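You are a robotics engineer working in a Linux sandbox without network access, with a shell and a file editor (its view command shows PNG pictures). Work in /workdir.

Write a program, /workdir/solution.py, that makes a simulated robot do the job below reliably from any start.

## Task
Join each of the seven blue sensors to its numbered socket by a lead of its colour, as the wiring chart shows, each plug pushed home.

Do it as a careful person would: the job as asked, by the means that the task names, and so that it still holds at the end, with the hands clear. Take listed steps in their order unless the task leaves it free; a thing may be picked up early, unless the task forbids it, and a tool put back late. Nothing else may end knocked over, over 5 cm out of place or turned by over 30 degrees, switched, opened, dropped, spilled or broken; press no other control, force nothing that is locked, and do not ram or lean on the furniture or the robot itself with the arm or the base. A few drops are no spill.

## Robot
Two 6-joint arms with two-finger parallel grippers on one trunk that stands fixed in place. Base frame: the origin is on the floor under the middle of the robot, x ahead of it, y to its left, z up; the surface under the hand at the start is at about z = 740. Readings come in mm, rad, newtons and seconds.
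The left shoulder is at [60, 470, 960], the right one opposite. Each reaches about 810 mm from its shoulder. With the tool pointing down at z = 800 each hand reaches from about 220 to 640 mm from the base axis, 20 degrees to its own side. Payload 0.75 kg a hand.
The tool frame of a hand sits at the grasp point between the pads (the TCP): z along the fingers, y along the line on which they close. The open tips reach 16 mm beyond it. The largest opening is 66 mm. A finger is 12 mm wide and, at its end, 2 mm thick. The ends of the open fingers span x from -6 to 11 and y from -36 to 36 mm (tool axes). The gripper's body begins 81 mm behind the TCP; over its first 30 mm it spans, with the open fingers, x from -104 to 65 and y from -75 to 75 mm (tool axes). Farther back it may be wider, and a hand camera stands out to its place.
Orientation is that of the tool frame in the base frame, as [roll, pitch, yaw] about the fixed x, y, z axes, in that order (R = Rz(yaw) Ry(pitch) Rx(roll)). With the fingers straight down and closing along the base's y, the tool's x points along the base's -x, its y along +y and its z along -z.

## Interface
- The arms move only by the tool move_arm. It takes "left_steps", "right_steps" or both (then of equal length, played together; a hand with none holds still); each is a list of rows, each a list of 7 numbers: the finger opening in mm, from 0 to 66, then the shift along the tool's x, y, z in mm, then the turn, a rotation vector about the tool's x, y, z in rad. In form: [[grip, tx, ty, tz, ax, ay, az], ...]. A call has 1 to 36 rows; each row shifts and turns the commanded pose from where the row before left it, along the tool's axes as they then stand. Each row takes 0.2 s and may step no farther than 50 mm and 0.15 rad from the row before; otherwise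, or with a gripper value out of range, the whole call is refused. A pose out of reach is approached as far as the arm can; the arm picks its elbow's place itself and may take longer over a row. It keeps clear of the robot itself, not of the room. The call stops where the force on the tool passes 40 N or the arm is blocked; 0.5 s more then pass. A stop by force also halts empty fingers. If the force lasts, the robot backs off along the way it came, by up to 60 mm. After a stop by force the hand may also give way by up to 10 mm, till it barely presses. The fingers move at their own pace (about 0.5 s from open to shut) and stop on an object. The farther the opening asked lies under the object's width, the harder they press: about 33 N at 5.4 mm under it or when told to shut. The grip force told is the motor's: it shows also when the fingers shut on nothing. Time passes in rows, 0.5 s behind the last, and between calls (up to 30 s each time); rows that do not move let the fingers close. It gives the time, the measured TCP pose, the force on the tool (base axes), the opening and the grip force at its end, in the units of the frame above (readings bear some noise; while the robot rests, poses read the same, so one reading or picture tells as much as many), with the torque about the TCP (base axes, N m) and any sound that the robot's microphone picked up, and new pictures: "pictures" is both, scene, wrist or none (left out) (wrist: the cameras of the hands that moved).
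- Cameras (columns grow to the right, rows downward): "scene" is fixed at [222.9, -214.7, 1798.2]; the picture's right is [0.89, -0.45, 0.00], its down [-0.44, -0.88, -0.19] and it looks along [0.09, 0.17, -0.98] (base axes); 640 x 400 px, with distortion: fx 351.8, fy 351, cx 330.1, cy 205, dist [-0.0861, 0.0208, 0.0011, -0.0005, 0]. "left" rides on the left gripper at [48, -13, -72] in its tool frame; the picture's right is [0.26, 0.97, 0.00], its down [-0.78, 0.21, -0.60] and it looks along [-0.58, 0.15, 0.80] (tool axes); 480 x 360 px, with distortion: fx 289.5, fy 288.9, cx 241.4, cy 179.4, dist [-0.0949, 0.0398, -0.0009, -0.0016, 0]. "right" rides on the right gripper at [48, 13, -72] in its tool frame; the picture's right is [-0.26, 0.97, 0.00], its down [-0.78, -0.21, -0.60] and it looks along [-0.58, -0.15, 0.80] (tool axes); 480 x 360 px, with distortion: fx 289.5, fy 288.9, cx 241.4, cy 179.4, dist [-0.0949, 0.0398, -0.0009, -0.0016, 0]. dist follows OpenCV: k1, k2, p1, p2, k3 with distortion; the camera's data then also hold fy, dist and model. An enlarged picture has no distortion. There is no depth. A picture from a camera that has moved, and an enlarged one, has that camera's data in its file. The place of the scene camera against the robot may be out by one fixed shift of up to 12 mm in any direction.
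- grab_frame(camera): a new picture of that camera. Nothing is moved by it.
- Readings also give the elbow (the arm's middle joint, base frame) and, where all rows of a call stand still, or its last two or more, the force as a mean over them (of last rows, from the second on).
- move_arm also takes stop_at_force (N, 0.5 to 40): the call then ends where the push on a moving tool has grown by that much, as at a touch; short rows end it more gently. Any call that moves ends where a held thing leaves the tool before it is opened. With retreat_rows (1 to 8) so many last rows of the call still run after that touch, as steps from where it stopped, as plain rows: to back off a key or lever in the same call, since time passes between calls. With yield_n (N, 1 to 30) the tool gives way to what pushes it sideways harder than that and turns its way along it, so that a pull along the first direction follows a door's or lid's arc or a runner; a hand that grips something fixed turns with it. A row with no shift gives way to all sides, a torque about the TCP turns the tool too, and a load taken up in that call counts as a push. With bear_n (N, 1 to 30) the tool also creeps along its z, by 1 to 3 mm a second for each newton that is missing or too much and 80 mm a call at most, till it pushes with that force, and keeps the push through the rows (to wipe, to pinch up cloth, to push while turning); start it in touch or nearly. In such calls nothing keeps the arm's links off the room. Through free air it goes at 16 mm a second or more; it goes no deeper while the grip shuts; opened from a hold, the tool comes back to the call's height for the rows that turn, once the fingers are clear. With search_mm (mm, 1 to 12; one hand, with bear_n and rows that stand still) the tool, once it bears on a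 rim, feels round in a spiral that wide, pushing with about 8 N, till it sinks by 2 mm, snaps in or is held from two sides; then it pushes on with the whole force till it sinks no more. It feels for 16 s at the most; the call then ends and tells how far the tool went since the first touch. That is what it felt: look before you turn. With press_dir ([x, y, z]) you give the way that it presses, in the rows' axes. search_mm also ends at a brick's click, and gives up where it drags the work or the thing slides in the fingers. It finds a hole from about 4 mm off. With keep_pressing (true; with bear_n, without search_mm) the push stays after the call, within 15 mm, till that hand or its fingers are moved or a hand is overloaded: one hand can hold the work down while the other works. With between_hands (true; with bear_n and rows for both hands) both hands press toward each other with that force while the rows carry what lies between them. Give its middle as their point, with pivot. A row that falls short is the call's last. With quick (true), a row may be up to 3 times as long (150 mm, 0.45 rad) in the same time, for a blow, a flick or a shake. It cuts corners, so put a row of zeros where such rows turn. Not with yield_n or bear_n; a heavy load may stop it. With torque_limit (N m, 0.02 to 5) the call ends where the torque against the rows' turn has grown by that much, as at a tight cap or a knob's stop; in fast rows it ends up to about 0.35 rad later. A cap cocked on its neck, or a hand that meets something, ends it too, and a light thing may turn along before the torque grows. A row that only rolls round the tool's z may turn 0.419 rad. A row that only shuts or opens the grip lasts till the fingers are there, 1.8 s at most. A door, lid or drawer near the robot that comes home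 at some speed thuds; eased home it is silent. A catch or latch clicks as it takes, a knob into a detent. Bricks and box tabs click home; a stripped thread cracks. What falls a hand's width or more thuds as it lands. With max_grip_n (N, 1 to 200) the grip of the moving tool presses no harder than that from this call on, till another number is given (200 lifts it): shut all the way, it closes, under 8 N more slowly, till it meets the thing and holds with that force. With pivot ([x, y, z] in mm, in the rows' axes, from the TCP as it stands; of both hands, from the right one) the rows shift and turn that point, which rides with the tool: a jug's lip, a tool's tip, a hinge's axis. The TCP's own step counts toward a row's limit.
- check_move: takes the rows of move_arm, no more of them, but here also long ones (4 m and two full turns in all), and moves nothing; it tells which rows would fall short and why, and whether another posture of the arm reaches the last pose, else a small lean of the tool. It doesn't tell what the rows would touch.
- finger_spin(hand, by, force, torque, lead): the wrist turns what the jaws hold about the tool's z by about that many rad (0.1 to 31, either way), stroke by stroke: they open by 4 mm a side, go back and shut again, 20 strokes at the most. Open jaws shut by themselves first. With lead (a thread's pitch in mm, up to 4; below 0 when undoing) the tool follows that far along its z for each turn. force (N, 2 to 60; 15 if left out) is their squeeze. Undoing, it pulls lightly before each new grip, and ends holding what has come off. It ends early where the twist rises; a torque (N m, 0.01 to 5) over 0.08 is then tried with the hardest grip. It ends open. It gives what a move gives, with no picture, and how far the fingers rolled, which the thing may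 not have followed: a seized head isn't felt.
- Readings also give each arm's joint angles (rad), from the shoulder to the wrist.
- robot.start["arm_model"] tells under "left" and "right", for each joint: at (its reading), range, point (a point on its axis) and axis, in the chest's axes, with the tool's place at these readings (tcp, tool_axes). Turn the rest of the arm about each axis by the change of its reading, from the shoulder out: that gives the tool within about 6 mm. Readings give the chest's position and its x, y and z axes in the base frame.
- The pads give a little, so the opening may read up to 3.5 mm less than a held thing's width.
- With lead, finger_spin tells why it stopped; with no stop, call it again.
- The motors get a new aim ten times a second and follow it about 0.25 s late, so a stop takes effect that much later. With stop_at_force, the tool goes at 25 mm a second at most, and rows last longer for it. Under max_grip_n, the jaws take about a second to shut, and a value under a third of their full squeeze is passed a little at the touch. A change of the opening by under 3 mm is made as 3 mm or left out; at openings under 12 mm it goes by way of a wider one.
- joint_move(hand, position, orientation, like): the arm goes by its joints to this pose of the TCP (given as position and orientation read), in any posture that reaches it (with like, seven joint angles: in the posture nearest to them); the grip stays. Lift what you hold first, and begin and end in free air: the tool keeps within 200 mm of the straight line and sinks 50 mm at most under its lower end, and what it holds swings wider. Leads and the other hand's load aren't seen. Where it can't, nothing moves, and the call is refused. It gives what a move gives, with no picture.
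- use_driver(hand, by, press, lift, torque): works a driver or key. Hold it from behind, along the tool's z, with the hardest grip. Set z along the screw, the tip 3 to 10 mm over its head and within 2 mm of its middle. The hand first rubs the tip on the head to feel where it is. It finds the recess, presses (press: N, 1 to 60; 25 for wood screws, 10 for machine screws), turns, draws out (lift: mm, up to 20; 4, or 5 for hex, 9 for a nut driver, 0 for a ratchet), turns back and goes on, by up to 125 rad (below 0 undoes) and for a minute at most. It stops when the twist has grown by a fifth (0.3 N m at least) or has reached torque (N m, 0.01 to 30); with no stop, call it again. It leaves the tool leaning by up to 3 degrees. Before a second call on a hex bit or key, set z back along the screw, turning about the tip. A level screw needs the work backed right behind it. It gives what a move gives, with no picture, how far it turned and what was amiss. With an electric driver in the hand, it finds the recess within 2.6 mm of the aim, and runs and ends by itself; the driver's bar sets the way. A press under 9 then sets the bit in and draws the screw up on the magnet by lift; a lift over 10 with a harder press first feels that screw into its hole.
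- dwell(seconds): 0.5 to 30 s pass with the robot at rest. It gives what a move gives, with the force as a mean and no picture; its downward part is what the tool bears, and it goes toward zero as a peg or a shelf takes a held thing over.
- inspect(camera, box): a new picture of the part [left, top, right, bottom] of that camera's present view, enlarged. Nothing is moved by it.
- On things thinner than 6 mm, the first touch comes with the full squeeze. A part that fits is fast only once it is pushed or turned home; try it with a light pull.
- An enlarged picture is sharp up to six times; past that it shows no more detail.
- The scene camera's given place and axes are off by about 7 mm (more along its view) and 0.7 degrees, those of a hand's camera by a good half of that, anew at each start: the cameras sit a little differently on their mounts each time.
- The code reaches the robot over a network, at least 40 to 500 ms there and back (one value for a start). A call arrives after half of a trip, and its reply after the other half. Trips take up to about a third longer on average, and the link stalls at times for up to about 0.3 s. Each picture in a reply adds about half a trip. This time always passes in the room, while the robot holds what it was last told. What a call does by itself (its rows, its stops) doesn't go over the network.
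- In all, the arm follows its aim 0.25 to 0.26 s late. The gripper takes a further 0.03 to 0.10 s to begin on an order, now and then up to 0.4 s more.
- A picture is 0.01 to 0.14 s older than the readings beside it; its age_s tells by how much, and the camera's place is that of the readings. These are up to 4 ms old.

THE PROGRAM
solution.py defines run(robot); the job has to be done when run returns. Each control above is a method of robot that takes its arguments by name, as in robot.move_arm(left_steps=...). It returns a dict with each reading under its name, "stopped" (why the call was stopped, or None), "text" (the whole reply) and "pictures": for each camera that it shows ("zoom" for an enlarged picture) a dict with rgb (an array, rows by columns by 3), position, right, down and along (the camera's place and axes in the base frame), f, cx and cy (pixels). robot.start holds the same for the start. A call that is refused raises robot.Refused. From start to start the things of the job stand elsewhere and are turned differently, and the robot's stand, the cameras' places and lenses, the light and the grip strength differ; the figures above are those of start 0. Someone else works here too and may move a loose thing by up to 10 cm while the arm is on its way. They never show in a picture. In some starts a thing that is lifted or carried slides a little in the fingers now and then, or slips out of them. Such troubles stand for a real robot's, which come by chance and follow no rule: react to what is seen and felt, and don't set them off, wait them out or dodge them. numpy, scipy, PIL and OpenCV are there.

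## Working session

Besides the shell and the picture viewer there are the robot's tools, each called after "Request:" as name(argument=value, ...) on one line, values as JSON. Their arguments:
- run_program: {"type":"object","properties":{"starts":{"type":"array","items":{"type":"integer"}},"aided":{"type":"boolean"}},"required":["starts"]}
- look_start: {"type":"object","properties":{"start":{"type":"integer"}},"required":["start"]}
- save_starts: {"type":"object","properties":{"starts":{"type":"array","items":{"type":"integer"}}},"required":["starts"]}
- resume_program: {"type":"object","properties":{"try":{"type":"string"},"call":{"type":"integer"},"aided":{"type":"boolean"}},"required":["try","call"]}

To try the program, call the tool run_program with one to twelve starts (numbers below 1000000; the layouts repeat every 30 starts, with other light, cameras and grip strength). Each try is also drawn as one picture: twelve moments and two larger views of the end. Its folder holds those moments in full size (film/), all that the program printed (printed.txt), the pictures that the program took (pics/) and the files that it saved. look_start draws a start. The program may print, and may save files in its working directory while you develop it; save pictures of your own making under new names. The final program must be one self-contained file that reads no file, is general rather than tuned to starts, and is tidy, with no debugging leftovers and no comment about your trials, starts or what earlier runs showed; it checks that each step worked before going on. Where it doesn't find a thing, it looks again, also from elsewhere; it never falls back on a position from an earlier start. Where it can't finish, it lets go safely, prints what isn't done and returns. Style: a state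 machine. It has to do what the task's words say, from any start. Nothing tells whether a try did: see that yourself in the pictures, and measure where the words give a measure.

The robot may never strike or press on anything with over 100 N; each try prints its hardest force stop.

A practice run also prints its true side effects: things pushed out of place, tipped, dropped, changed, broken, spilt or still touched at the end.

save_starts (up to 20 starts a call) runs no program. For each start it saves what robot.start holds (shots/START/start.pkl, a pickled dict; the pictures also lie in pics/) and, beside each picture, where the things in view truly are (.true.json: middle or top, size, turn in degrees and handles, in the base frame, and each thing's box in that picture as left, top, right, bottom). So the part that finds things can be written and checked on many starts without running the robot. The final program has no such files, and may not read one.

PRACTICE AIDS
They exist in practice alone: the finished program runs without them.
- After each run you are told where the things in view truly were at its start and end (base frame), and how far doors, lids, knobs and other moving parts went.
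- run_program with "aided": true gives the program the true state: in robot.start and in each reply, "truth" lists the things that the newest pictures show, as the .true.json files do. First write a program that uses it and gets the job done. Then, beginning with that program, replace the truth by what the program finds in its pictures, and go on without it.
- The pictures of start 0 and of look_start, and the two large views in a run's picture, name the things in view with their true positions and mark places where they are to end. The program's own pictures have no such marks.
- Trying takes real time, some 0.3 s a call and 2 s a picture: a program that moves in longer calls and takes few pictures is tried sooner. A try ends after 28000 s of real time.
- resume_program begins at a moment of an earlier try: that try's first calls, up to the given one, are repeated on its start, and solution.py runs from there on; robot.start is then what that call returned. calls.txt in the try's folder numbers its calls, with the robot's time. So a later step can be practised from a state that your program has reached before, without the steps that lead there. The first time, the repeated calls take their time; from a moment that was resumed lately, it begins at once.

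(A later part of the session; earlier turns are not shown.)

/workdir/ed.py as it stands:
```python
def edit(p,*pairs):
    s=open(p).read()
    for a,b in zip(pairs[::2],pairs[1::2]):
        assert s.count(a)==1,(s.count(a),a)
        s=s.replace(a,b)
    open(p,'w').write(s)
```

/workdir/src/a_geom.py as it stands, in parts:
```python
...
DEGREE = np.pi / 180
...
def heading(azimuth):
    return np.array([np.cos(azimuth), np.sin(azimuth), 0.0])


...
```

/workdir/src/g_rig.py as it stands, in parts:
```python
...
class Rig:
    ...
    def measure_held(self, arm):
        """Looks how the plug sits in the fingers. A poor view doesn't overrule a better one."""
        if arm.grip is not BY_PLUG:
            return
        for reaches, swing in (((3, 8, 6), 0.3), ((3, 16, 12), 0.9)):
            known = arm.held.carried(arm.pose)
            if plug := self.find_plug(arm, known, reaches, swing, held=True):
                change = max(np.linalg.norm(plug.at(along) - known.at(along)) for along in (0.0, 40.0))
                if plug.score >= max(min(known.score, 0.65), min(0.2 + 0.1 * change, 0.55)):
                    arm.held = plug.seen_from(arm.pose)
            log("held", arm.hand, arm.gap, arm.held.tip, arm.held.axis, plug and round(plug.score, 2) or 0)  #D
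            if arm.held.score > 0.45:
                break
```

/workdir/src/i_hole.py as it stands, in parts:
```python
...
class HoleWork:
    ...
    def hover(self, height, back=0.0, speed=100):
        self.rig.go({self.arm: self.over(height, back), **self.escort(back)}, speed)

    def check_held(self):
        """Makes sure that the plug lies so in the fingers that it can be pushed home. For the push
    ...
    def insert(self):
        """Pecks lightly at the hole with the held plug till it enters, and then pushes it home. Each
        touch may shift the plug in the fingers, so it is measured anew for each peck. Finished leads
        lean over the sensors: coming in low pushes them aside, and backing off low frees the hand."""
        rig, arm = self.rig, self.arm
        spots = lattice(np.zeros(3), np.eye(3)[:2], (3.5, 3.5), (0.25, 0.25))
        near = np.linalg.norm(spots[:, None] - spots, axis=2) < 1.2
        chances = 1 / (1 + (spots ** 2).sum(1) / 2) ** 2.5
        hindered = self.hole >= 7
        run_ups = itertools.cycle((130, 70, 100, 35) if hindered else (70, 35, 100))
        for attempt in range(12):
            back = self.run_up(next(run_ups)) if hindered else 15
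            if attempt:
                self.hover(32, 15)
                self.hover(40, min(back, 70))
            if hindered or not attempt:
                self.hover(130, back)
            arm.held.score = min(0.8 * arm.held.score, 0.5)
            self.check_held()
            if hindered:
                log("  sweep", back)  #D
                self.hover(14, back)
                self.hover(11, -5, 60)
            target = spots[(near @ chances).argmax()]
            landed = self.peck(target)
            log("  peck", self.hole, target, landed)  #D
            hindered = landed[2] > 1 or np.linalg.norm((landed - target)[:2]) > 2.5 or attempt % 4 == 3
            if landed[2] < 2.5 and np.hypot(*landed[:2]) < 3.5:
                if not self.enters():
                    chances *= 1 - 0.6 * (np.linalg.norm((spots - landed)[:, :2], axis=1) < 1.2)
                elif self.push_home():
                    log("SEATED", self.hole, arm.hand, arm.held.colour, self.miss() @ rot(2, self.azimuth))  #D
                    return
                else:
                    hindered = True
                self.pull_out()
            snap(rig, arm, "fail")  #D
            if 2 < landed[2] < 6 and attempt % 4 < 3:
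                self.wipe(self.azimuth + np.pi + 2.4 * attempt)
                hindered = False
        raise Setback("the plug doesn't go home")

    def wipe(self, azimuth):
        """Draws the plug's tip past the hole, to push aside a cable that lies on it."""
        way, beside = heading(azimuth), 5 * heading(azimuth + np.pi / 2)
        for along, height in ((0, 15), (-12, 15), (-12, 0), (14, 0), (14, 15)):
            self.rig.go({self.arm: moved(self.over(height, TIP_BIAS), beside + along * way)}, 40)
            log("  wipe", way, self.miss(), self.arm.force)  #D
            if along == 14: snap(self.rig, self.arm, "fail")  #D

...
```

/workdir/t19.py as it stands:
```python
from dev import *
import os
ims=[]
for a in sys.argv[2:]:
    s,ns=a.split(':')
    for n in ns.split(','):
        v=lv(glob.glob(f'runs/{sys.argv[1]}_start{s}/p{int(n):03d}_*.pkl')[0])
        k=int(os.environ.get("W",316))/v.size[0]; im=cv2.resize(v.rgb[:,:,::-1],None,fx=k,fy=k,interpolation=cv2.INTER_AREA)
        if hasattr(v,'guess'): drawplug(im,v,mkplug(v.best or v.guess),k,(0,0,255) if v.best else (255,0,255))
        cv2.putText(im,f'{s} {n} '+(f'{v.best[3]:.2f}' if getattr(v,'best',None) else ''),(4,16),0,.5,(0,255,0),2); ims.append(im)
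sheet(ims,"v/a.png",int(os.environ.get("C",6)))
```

```bash
cd /workdir; grep -E "peck|push|SETBACK|==|SEATED|wipe|held" runs/067_start253/log.txt | cut -c1-130 | head -150; ls runs/067_start253 | grep -E "fail|_x|_s" | tr '\n' ' '
```

```text
== plug_sensor t0#978
held right 13.2 [28.6 -0.16 22.6] [-0.84 -0.00 -0.54] 0.51
held right 13.2 [28.6 -0.17 22.6] [-0.84 -0.00 -0.54] 0.4
  peck 13 [0.00 0.00 0.00] [1.43 2.6 2.9]
  wipe [-0.09 -1.00 0.00] [2.3 -1.13 10.3] [0.80 0.60 -6.1]
  wipe [-0.09 -1.00 0.00] [3.5 11.6 11.4] [-11.3 -3.2 3.3]
  wipe [-0.09 -1.00 0.00] [7.2 10.3 -0.47] [-1.8 -0.70 2.9]
  wipe [-0.09 -1.00 0.00] [1.40 -11.8 -0.67] [13.2 4.2 -4.8]
  wipe [-0.09 -1.00 0.00] [0.72 -15.2 10.9] [0.50 0.30 -6.0]
held right 13.2 [28.6 -0.17 22.6] [-0.84 -0.00 -0.54] 0.38
held right 13.2 [28.6 -0.17 22.6] [-0.84 -0.00 -0.54] 0.35
held right 13.2 [28.6 -0.14 22.7] [-0.85 -0.01 -0.53] 0.43
held right 13.2 [28.6 -0.14 22.7] [-0.85 -0.01 -0.53] 0.41
  peck 13 [0.00 0.00 0.00] [0.01 0.32 -2.0]
    push 5 4.9 [0.16 0.32] [0.39 0.35] 
    push 10 6.4 [0.55 0.29] [0.56 0.26] 
    push 14 7.3 [0.73 0.33] [0.09 0.04] 
    push 17 8.3 [0.22 1.32] [-0.29 -0.07] 
    push 20 8.4 [0.56 1.6] [-0.05 -0.10] 
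    push 23 8.2 [0.50 1.9] [-0.20 0.13] 
    push 5 6.1 [0.56 0.00] [0.22 -0.03] 
    push 10 7.1 [0.78 -0.09] [0.32 -0.20] 
    push 14 8.1 [0.67 -0.07] [0.05 -0.14] 
    push 17 8.1 [0.71 -0.03] [-0.06 -0.00] 
    push 20 8.1 [0.93 0.04] [-0.06 0.12] 
    push 23 8.2 [0.89 0.08] [-0.06 0.15] 
    push -8 2.4 [1.00 0.34] [0.64 -0.18] 
    push -14 -2.2 [3.1 2.5] [-0.46 -0.84] 
held right 13.2 [28.2 -0.64 22.5] [-0.84 -0.00 -0.55] 0.4
held right 13.2 [28.2 -0.64 22.5] [-0.84 -0.00 -0.55] 0.43
SETBACK the plug has shifted in the fingers | l [444.0 -45.0 972.0] 2.5 r [577.0 -239.0 958.0] 13.2
== recover t1693#1057
== hang_lead t1693#1057
== take_hanging t1707#1062
held right 12.9 [28.6 0.01 23.4] [-0.84 -0.02 -0.54] 0.47
== plug_sensor t1729#1076
held right 13.2 [28.6 0.15 23.0] [-0.84 -0.01 -0.55] 0.48
held right 13.2 [28.6 0.15 23.0] [-0.84 -0.01 -0.55] 0.42
  peck 13 [0.00 0.00 0.00] [-0.37 0.74 -1.10]
    push 5 3.2 [-0.10 0.37] [-0.18 0.14] 
    push 10 5.8 [-0.29 0.38] [0.00 0.02] 
    push 14 7.1 [0.11 0.22] [0.20 -0.06] 
    push 17 8.9 [0.16 0.83] [0.08 -0.06] 
    push 20 8.9 [0.43 1.20] [-0.08 -0.02] 
    push 23 8.9 [0.48 1.09] [-0.11 0.04] 
    push 5 7.2 [0.30 -0.25] [0.31 -0.13] 
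    push 10 7.7 [0.44 -0.40] [0.37 -0.06] 
    push 14 8.2 [0.37 -0.21] [0.14 -0.01] 
    push 17 8.5 [0.29 -0.44] [-0.12 0.08] 
    push 20 8.7 [0.36 -0.35] [-0.15 0.14] 
    push 23 9.0 [0.41 -0.17] [-0.17 0.18] 
    push -8 6.0 [0.58 -0.20] [0.37 -0.31] 
    push -14 2.7 [0.67 -0.43] [0.50 -0.76] 
    push -20 -10.0 [3.4 4.6] [-0.92 -1.20] 
held right 13.2 [29.0 -0.61 23.0] [-0.84 -0.01 -0.55] 0.46
held right 13.2 [29.0 -0.61 23.0] [-0.84 -0.01 -0.55] 0.46
SETBACK the plug has shifted in the fingers | l [443.0 -45.0 968.0] 2.5 r [575.0 -239.0 959.0] 13.2
== recover t1802#1136
== hang_lead t1802#1136
== take_hanging t1818#1141
held right 12.9 [31.5 -0.01 22.3] [-0.84 -0.01 -0.54] 0.5
== plug_sensor t1838#1153
held right 13.2 [31.6 0.07 22.2] [-0.84 -0.00 -0.54] 0.52
held right 13.2 [31.6 0.06 22.2] [-0.84 -0.00 -0.54] 0.35
  peck 13 [0.00 0.00 0.00] [-1.19 3.7 0.48]
held right 13.2 [31.5 0.08 22.4] [-0.84 -0.01 -0.54] 0.45
held right 13.2 [31.5 0.08 22.4] [-0.84 -0.01 -0.54] 0.42
held right 13.2 [31.5 0.09 22.3] [-0.84 -0.01 -0.54] 0.4
held right 13.2 [31.5 0.09 22.3] [-0.84 -0.01 -0.54] 0.4
  peck 13 [0.00 0.00 0.00] [0.34 -0.07 -1.17]
    push 5 2.5 [0.04 -0.13] [0.11 -0.19] 
    push 10 5.6 [0.14 0.29] [0.02 0.16] 
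    push 14 6.4 [0.19 0.21] [-0.07 0.07] 
    push 17 7.3 [0.68 0.68] [-0.14 -0.01] 
    push 20 8.2 [0.34 1.5] [-0.27 0.12] 
    push 23 8.4 [0.25 1.6] [-0.13 0.03] 
    push 5 6.3 [0.80 0.19] [-0.43 0.08] 
    push 10 7.0 [1.46 0.50] [0.23 -0.04] 
    push 14 7.7 [1.6 0.35] [-0.07 -0.05] 
    push 17 7.5 [1.48 0.43] [-0.10 -0.15] 
    push 20 7.6 [1.31 0.29] [-0.34 -0.11] 
    push 23 9.1 [0.76 1.15] [-0.53 0.11] 
    push -8 -2.3 [4.3 1.45] [-0.54 -0.77] 
held right 13.2 [27.7 -0.17 21.4] [-0.84 -0.00 -0.55] 0.44
held right 13.2 [27.7 -0.17 21.4] [-0.84 -0.00 -0.55] 0.34
SETBACK the plug has shifted in the fingers | l [444.0 -58.0 970.0] 2.5 r [575.0 -269.0 960.0] 13.2
== recover t1927#1226
== hang_lead t1927#1226
== take_hanging t1942#1231
held right 12.9 [29.4 -0.21 22.6] [-0.85 -0.01 -0.53] 0.52
== plug_sensor t1965#1245
held right 13.2 [29.4 0.00 22.2] [-0.84 -0.00 -0.54] 0.47
held right 13.2 [29.4 0.00 22.2] [-0.84 -0.00 -0.54] 0.39
  peck 13 [0.00 0.00 0.00] [-0.13 0.13 -2.9]
    push 5 3.9 [-0.13 0.15] [-0.18 -0.27] 
    push 10 6.4 [0.13 0.42] [0.00 0.03] 
    push 14 7.4 [0.49 0.20] [0.22 0.12] 
    push 17 9.6 [0.21 1.5] [-0.28 0.09] 
    push 20 9.7 [0.50 1.6] [-0.19 0.08] 
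    push 23 9.7 [0.46 1.7] [-0.28 0.09] 
    push 5 7.0 [0.47 0.25] [0.14 -0.18] 
    push 10 7.7 [0.37 0.15] [0.07 -0.09] 
    push 14 8.4 [0.56 0.10] [0.09 0.03] 
    push 17 8.8 [0.71 0.13] [-0.22 0.09] 
    push 20 9.4 [0.76 1.09] [-0.14 0.11] 
    push 23 9.6 [0.94 1.21] [-0.19 0.00] 
    push -8 5.4 [0.14 -0.05] [0.15 -0.10] 
    push -14 -2.5 [4.6 1.30] [0.08 -1.12] 
held right 13.2 [26.2 -0.09 22.2] [-0.83 -0.00 -0.55] 0.4
held right 13.2 [26.2 -0.09 22.2] [-0.83 -0.00 -0.55] 0.41
SETBACK the plug has shifted in the fingers | l [445.0 -47.0 971.0] 2.5 r [577.0 -242.0 955.0] 13.2
== recover t2033#1299
== hang_lead t2033#1299
== take_hanging t2047#1304
held right 12.9 [28.6 -0.06 23.1] [-0.85 -0.01 -0.53] 0.46
== plug_sensor t2069#1317
held right 12.9 [28.6 -0.08 23.0] [-0.85 -0.01 -0.53] 0.48
held right 12.9 [28.6 -0.08 23.0] [-0.85 -0.01 -0.53] 0.4
  peck 13 [0.00 0.00 0.00] [0.06 2.3 -1.7]
    push 5 2.8 [-0.03 1.07] [-0.12 -0.28] 
    push 10 5.9 [0.07 1.05] [0.22 0.09] 
    push 14 7.4 [0.41 1.19] [0.21 0.10] 
    push 17 7.9 [0.42 1.17] [-0.01 0.12] 
    push 20 9.0 [0.10 1.31] [-0.40 0.19] 
    push 23 9.0 [0.11 1.37] [-0.48 0.18] 
    push 5 6.3 [0.40 0.20] [-0.18 -0.23] 
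    push 10 7.4 [0.61 0.22] [-0.16 -0.18] 
    push 14 8.5 [1.37 0.46] [0.52 -0.08] 
    push 17 8.5 [1.27 1.03] [0.07 0.00] 
    push 20 8.6 [1.02 1.14] [-0.30 0.04] 
    push 23 8.6 [0.92 1.21] [-0.30 0.01] 
    push -8 4.2 [0.64 -0.03] [0.31 -0.29] 
    push -14 2.0 [0.86 -0.20] [0.50 -0.69] 
    push -20 -10.4 [5.9 3.1] [-1.26 -1.36] 
held right 13.2 [28.1 -0.20 22.7] [-0.84 -0.00 -0.55] 0.39
held right 13.2 [28.1 -0.20 22.7] [-0.84 -0.00 -0.55] 0.44
SETBACK the plug has shifted in the fingers | l [446.0 -48.0 971.0] 2.5 r [577.0 -242.0 962.0] 13.2
== recover t2143#1376
== hang_lead t2143#1376
== take_hanging t2158#1381
held right 12.9 [28.1 -0.04 22.3] [-0.84 -0.01 -0.54] 0.47
== plug_sensor t2181#1395
held right 12.9 [28.2 -0.08 22.2] [-0.84 -0.01 -0.54] 0.48
held right 12.9 [28.2 -0.08 22.2] [-0.84 -0.01 -0.54] 0.42
  peck 13 [0.00 0.00 0.00] [-1.49 2.5 -0.39]
    push 5 0.4 [-0.52 0.83] [0.18 -0.42] 
held right 13.2 [28.2 0.12 22.0] [-0.84 -0.01 -0.54] 0.41
held right 13.2 [28.2 0.12 22.0] [-0.84 -0.01 -0.54] 0.39
held right 13.2 [28.2 0.03 22.0] [-0.84 -0.01 -0.54] 0.43
held right 13.2 [28.2 0.03 22.0] [-0.84 -0.01 -0.54] 0.4
c0978_plug_sensor.ck c1076_plug_sensor.ck c1153_plug_sensor.ck c1245_plug_sensor.ck c1317_plug_sensor.ck c1395_plug_sensor.ck c1535_plug_socket.ck p193_s.pkl p196_fail.pkl p197_fail.pkl p198_fail.pkl p203_fail.pkl p204_fail.pkl p205_fail.pkl p208_x.pkl p209_x.pkl p210_x.pkl p211_s.pkl p217_s.pkl p220_fail.pkl p221_fail.pkl p222_fail.pkl p225_x.pkl p226_x.pkl p227_x.pkl p228_s.pkl p234_s.pkl p237_fail.pkl p242_fail.pkl p243_fail.pkl p244_fail.pkl p247_x.pkl p248_x.pkl p249_x.pkl p250_s.pkl p256_s.pkl p259_fail.pkl p260_fail.pkl p261_fail.pkl p264_x.pkl p265_x.pkl p266_x.pkl p267_s.pkl p273_s.pkl p276_fail.pkl p277_fail.pkl p278_fail.pkl p281_x.pkl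 p282_x.pkl p283_x.pkl p284_s.pkl p290_s.pkl p293_fail.pkl p298_fail.pkl p301_fail.pkl p306_fail.pkl p309_fail.pkl p310_fail.pkl p311_fail.pkl p316_fail.pkl p329_fail.pkl p333_fail.pkl p337_s.pkl p338_s.pkl 
```

```bash
cd /workdir; W=460 C=3 python3 t19.py 067 253:196,197,198,203,220,242,306,333,338;  grep -E "peck|push|SETBACK|==|SEATED|wipe" runs/067_start253/log.txt | cut -c1-130 | tail -62
```

```text
    push 23 9.6 [0.94 1.21] [-0.19 0.00] 
    push -8 5.4 [0.14 -0.05] [0.15 -0.10] 
    push -14 -2.5 [4.6 1.30] [0.08 -1.12] 
SETBACK the plug has shifted in the fingers | l [445.0 -47.0 971.0] 2.5 r [577.0 -242.0 955.0] 13.2
== recover t2033#1299
== hang_lead t2033#1299
== take_hanging t2047#1304
== plug_sensor t2069#1317
  peck 13 [0.00 0.00 0.00] [0.06 2.3 -1.7]
    push 5 2.8 [-0.03 1.07] [-0.12 -0.28] 
    push 10 5.9 [0.07 1.05] [0.22 0.09] 
    push 14 7.4 [0.41 1.19] [0.21 0.10] 
    push 17 7.9 [0.42 1.17] [-0.01 0.12] 
    push 20 9.0 [0.10 1.31] [-0.40 0.19] 
    push 23 9.0 [0.11 1.37] [-0.48 0.18] 
    push 5 6.3 [0.40 0.20] [-0.18 -0.23] 
    push 10 7.4 [0.61 0.22] [-0.16 -0.18] 
    push 14 8.5 [1.37 0.46] [0.52 -0.08] 
    push 17 8.5 [1.27 1.03] [0.07 0.00] 
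    push 20 8.6 [1.02 1.14] [-0.30 0.04] 
    push 23 8.6 [0.92 1.21] [-0.30 0.01] 
    push -8 4.2 [0.64 -0.03] [0.31 -0.29] 
    push -14 2.0 [0.86 -0.20] [0.50 -0.69] 
    push -20 -10.4 [5.9 3.1] [-1.26 -1.36] 
SETBACK the plug has shifted in the fingers | l [446.0 -48.0 971.0] 2.5 r [577.0 -242.0 962.0] 13.2
== recover t2143#1376
== hang_lead t2143#1376
== take_hanging t2158#1381
== plug_sensor t2181#1395
  peck 13 [0.00 0.00 0.00] [-1.49 2.5 -0.39]
    push 5 0.4 [-0.52 0.83] [0.18 -0.42] 
  peck 13 [0.00 0.00 0.00] [-1.25 2.9 -0.32]
    push 5 0.7 [1.14 1.35] [-0.19 -0.31] 
  peck 13 [0.00 0.00 0.00] [-0.52 4.3 -0.44]
  peck 13 [0.00 0.00 0.00] [0.43 2.4 3.2]
  peck 13 [0.00 0.00 0.00] [0.39 3.6 2.6]
  wipe [-0.09 1.00 0.00] [-8.7 -3.2 11.7] [13.2 2.2 -6.2]
  wipe [-0.09 1.00 0.00] [-5.5 -12.9 14.5] [-4.6 -0.50 -2.4]
  wipe [-0.09 1.00 0.00] [-6.5 -10.8 -0.30] [-11.1 -3.7 5.6]
  wipe [-0.09 1.00 0.00] [-5.5 10.4 -0.26] [-10.6 -3.7 4.8]
  wipe [-0.09 1.00 0.00] [-10.8 12.2 11.2] [12.5 4.0 -6.7]
  peck 13 [0.00 0.00 0.00] [-0.60 4.5 1.46]
  peck 13 [0.00 0.00 0.00] [-0.19 0.32 -2.0]
    push 5 3.5 [0.04 0.02] [0.09 -0.11] 
    push 10 6.3 [0.05 0.05] [0.28 0.14] 
    push 14 7.5 [0.18 0.22] [0.12 0.15] 
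    push 17 11.5 [0.03 0.70] [0.03 0.29] heard: snap
    push 19 11.8 [0.22 0.88] [-0.07 0.18] heard: snap
SEATED 13 right yellow [1.13 -0.01 -11.5]
== hand_over t2340#1517
== plug_socket t2366#1535
  peck 5 [0.00 0.00 0.00] [-1.5 -0.29 -0.16]
    push 5 0.4 [-0.12 0.54] [0.42 1.12] 
  peck 5 [0.25 0.00 0.00] [-1.17 0.67 -0.69]
    push 5 0.7 [1.04 0.90] [3.0 1.03] 
  peck 5 [0.50 0.00 0.00] [0.63 0.04 -1.5]
    push 5 3.1 [0.43 0.55] [0.55 0.79] 
    push 10 6.2 [0.35 0.09] [0.63 0.19] 
    push 14 10.8 [0.53 -0.26] [0.54 -0.23] heard: snap
    push 16 11.0 [0.73 -0.18] [0.06 -0.18] heard: snap
SEATED 5 right yellow [0.76 0.19 -11.1]
== choose_lead t2432#1583
```

View /workdir/v/a.png

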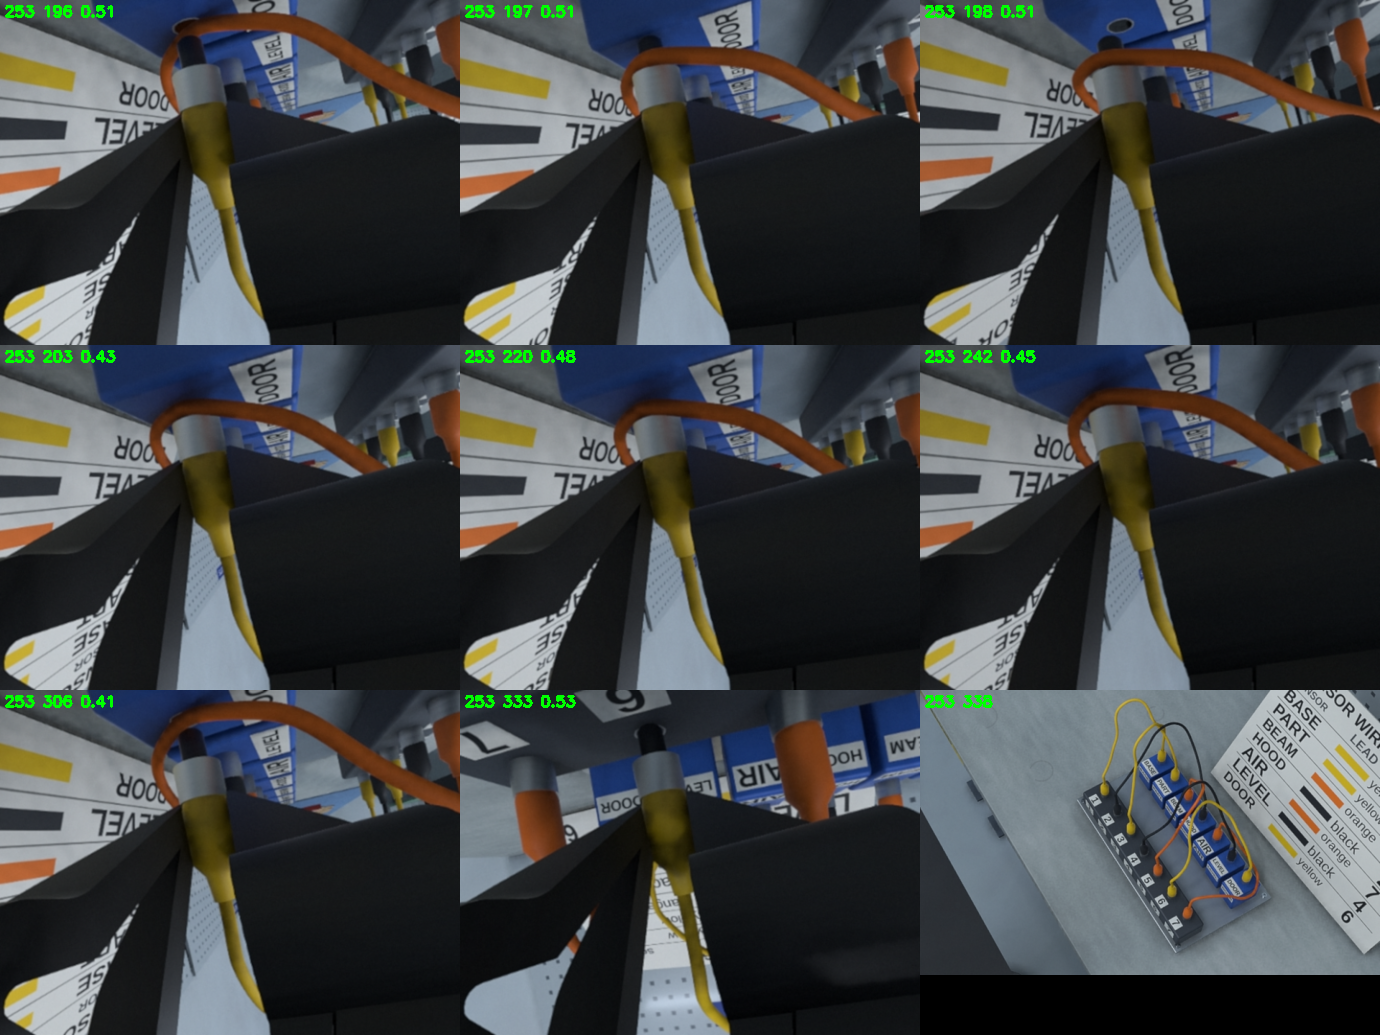

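```bash
cd /workdir; grep -B16 "SETBACK" runs/067_start253/log.txt | grep -E "cand 1.0|held|SETB" | cut -c1-120 | head -40; grep -c "push -8" runs/06[1-6]_start*/log.txt | grep -v ":0"; echo; grep -h -B1 "push -8" runs/06[1-6]_start*/log.txt | grep "push [0-9]" | cut -c1-60; grep -h "^held" runs/06[46]_start*/log.txt | awk '{b=int($NF*10)/10; c[b]++} END{for(k in c) print k, c[k]}' | sort
```

```text
   cand 1.0 0.46 0.29 [-0.49 2.3 0.48] [0.01 0.06 1.00]
held right 13.2 [28.2 -0.64 22.5] [-0.84 -0.00 -0.55] 0.4
   cand 1.0 0.39 0.26 [0.43 3.3 0.16] [0.03 0.08 1.00]
held right 13.2 [28.2 -0.64 22.5] [-0.84 -0.00 -0.55] 0.43
SETBACK the plug has shifted in the fingers | l [444.0 -45.0 972.0] 2.5 r [577.0 -239.0 958.0] 13.2
   cand 1.0 0.39 0.27 [0.02 4.2 -0.48] [0.02 0.10 0.99]
held right 13.2 [29.0 -0.61 23.0] [-0.84 -0.01 -0.55] 0.46
   cand 1.0 0.5 0.34 [0.17 4.3 -0.43] [0.02 0.10 0.99]
   cand 1.0 0.14 0.05 [3.3 5.7 -3.9] [0.17 0.43 0.89]
held right 13.2 [29.0 -0.61 23.0] [-0.84 -0.01 -0.55] 0.46
SETBACK the plug has shifted in the fingers | l [443.0 -45.0 968.0] 2.5 r [575.0 -239.0 959.0] 13.2
   cand 1.0 0.42 0.3 [0.07 2.0 0.98] [0.01 0.08 1.00]
   cand 1.0 0.1 0.01 [-0.11 -4.9 -5.9] [-0.05 0.20 0.98]
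held right 13.2 [27.7 -0.17 21.4] [-0.84 -0.00 -0.55] 0.44
   cand 1.0 0.43 0.27 [0.30 2.1 1.05] [0.01 0.08 1.00]
held right 13.2 [27.7 -0.17 21.4] [-0.84 -0.00 -0.55] 0.34
SETBACK the plug has shifted in the fingers | l [444.0 -58.0 970.0] 2.5 r [575.0 -269.0 960.0] 13.2
   cand 1.0 0.39 0.25 [0.01 2.7 0.92] [0.02 0.07 1.00]
held right 13.2 [26.2 -0.09 22.2] [-0.83 -0.00 -0.55] 0.4
   cand 1.0 0.31 0.19 [0.71 3.6 0.66] [0.03 0.10 1.00]
held right 13.2 [26.2 -0.09 22.2] [-0.83 -0.00 -0.55] 0.41
SETBACK the plug has shifted in the fingers | l [445.0 -47.0 971.0] 2.5 r [577.0 -242.0 955.0] 13.2
   cand 1.0 0.33 0.2 [0.17 3.3 1.32] [0.01 0.05 1.00]
held right 13.2 [28.1 -0.20 22.7] [-0.84 -0.00 -0.55] 0.39
   cand 1.0 0.5 0.33 [0.11 3.4 0.68] [0.01 0.05 1.00]
   cand 1.0 0.1 0.01 [-0.03 -8.9 8.7] [0.16 0.20 0.97]
held right 13.2 [28.1 -0.20 22.7] [-0.84 -0.00 -0.55] 0.44
SETBACK the plug has shifted in the fingers | l [446.0 -48.0 971.0] 2.5 r [577.0 -242.0 962.0] 13.2
runs/061_start230/log.txt:2
runs/061_start232/log.txt:1
runs/061_start234/log.txt:1
runs/061_start238/log.txt:1
runs/061_start239/log.txt:1
runs/061_start240/log.txt:1
runs/064_start245/log.txt:5
runs/066_start259/log.txt:1

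    push 10 2.5 [0.74 -0.04] [0.66 -0.55] 
    push 10 3.9 [0.22 0.91] [0.12 0.54] 
    push 10 3.3 [0.30 0.47] [0.11 0.18] 
    push 10 3.0 [-0.58 0.31] [-1.02 0.15] 
    push 10 3.0 [0.07 1.12] [0.29 0.40] 
0.2 2
0.3 32
0.4 82
0.5 71
0.6 182
0.7 456
0.8 348
0.9 83
```

```bash
cd /workdir; python3 - <<'E'
from ed import edit
edit('src/i_hole.py',
'''            if landed[2] < 2.5 and np.hypot(*landed[:2]) < 3.5:
''','''            covered = 2 < landed[2] < 6
            if landed[2] < 2.5 and np.hypot(*landed[:2]) < 3.5:
''',
'''                    hindered = True
''','''                    hindered = covered = True
''',
'''            if 2 < landed[2] < 6 and attempt % 4 < 3:
                self.wipe(self.azimuth + np.pi + 2.4 * attempt)
                hindered = False
''','''            if covered and (slant := next(wipes)) is not None:
                self.wipe(self.azimuth + slant * DEGREE)
                hindered = False
''',
'''        run_ups = itertools.cycle((130, 70, 100, 35) if hindered else (70, 35, 100))
''','''        run_ups = itertools.cycle((130, 70, 100, 35) if hindered else (70, 35, 100))
        wipes = itertools.cycle((180, 135, None, 225, None))
''',
'''        way, beside = heading(azimuth), 5 * heading(azimuth + np.pi / 2)
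        for along, height in ((0, 15), (-12, 15), (-12, 0), (14, 0), (14, 15)):
''','''        way, beside = heading(azimuth), 5 * heading(azimuth + np.pi / 2)
        self.hover(22)
        self.check_held()
        for along, height in ((-12, 15), (-12, 0), (12, 0), (36, 3), (30, 30)):
''',
'''along == 14''','''along > 14''')
edit('src/g_rig.py',
'''                if plug.score >= max(min(known.score, 0.65), min(0.2 + 0.1 * change, 0.55)):
''','''                doubt = min(0.2 + 0.1 * change, 0.55 if known.score > 0.3 else 0.38)
                if plug.score >= max(min(known.score, 0.65), doubt):
''')
E
./mk 0 066_start253 978
```

```text
runs/066_start253/c0978_plug_sensor.ck
2129 solution.py
```

Request:
resume_program(try="066_start253", call=978)

```text
start 253: the program ran to its end; ended at 1754 s after 101 calls; force stops 0; side effects: none; picture: runs/068_start253/film.png
truly, at the start (base frame, mm): yellow sensor lead middle [303.0, 278.0, 742.0]; yellow plug middle [344.0, 171.0, 747.0], turned 29.0 degrees; yellow plug middle [376.0, 188.0, 747.0], turned 32.0 degrees; yellow sensor lead middle [344.0, -420.0, 743.0]; yellow plug middle [330.0, -304.0, 747.0], turned 176.0 degrees; yellow plug middle [370.0, -306.0, 747.0], turned -3.0 degrees; orange sensor lead middle [328.0, 199.0, 744.0]; orange plug middle [349.0, 89.0, 747.0], turned -157.0 degrees; orange plug middle [388.0, 96.0, 747.0], turned -158.0 degrees; black sensor lead middle [350.0, -307.0, 745.0]; black plug middle [350.0, -192.0, 747.0], turned 171.0 degrees; black plug middle [390.0, -198.0, 747.0], turned 171.0 degrees; orange sensor lead middle [539.0, 301.0, 743.0]; orange plug middle [503.0, 191.0, 747.0], turned -9.0 degrees; orange plug middle [542.0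, 186.0, 747.0], turned 173.0 degrees; black sensor lead middle [656.0, 272.0, 743.0]
truly, at the end (base frame, mm): yellow sensor lead middle [531.0, -139.0, 907.0]; yellow plug middle [585.0, -182.0, 811.0], turned -17.0 degrees; yellow plug middle [469.0, -138.0, 798.0], turned -135.0 degrees; yellow sensor lead middle [529.0, 47.0, 911.0]; yellow plug middle [585.0, 82.0, 811.0], turned 50.0 degrees; yellow plug middle [470.0, -6.0, 797.0], turned 103.0 degrees; orange sensor lead middle [559.0, -159.0, 838.0]; orange plug middle [585.0, -94.0, 811.0], turned 143.0 degrees; orange plug middle [470.0, -182.0, 797.0], turned 49.0 degrees; black sensor lead middle [556.0, 30.0, 887.0]; black plug middle [585.0, -50.0, 811.0], turned 85.0 degrees; black plug middle [469.0, 38.0, 797.0], turned 79.0 degrees; orange sensor lead middle [533.0, -64.0, 909.0]; orange plug middle [469.0, -94.0, 797.0], turned 79.0 degrees; orange plug middle [585.0, -6.0, 811.0], turned 123.0 degrees; black sensor lead middle [539.0, -81.0, 905.0]
done [2, 1, 3, 4, 0, 5, 6] t1753#1079 182
```

```bash
cd /workdir; grep -E "peck|push|SETBACK|==|SEATED|wipe" runs/068_start253/log.txt | cut -c1-130; ls runs/068_start253 | grep -E "fail|_x|_s" | tr '\n' ' '
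```

```text
== plug_sensor t0#978
  peck 13 [0.00 0.00 0.00] [-0.31 3.0 3.3]
  wipe [-0.09 -1.00 0.00] [2.4 10.6 12.4] [-10.8 -3.3 2.1]
  wipe [-0.09 -1.00 0.00] [5.1 10.8 -0.47] [-9.9 -3.4 5.9]
  wipe [-0.09 -1.00 0.00] [1.37 -12.1 -0.45] [12.3 3.6 -5.7]
  wipe [-0.09 -1.00 0.00] [-2.1 -32.0 1.7] [12.6 3.5 -6.5]
  wipe [-0.09 -1.00 0.00] [-0.38 -30.3 25.8] [0.60 1.00 -6.0]
  peck 13 [0.00 0.00 0.00] [0.28 0.34 -1.8]
    push 5 3.6 [0.70 0.46] [1.17 0.38] 
    push 10 6.5 [0.43 0.28] [0.73 0.26] 
    push 14 7.3 [0.66 0.54] [0.13 0.12] 
    push 17 8.0 [0.64 1.02] [-0.20 -0.02] 
    push 20 12.1 [0.20 1.00] [-0.41 0.15] heard: snap
    push 20 12.1 [0.29 1.09] [-0.40 0.09] heard: snap
SEATED 13 right yellow [1.6 0.06 -11.8]
== hand_over t1670#1025
== plug_socket t1693#1039
  peck 5 [0.00 0.00 0.00] [-1.31 0.86 -0.38]
    push 5 0.7 [0.08 0.58] [0.02 0.47] 
  peck 5 [0.25 0.00 0.00] [-0.35 0.01 -2.3]
    push 5 3.6 [2.6 -0.51] [5.4 -1.48] 
    push 10 6.5 [0.81 -0.26] [1.9 -0.57] 
    push 14 7.2 [0.82 0.16] [0.54 0.07] 
    push 17 7.5 [1.09 0.17] [0.41 -0.03] 
    push 20 8.1 [1.24 -0.09] [0.06 -0.32] 
    push 23 11.0 [1.14 -0.17] [0.22 0.01] 
SEATED 5 right yellow [-0.39 -0.48 -11.2]
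== choose_lead t1745#1076
c0978_plug_sensor.ck c1039_plug_socket.ck p193_s.pkl p196_fail.pkl p198_fail.pkl p199_fail.pkl p211_fail.pkl p215_s.pkl p216_s.pkl 
```

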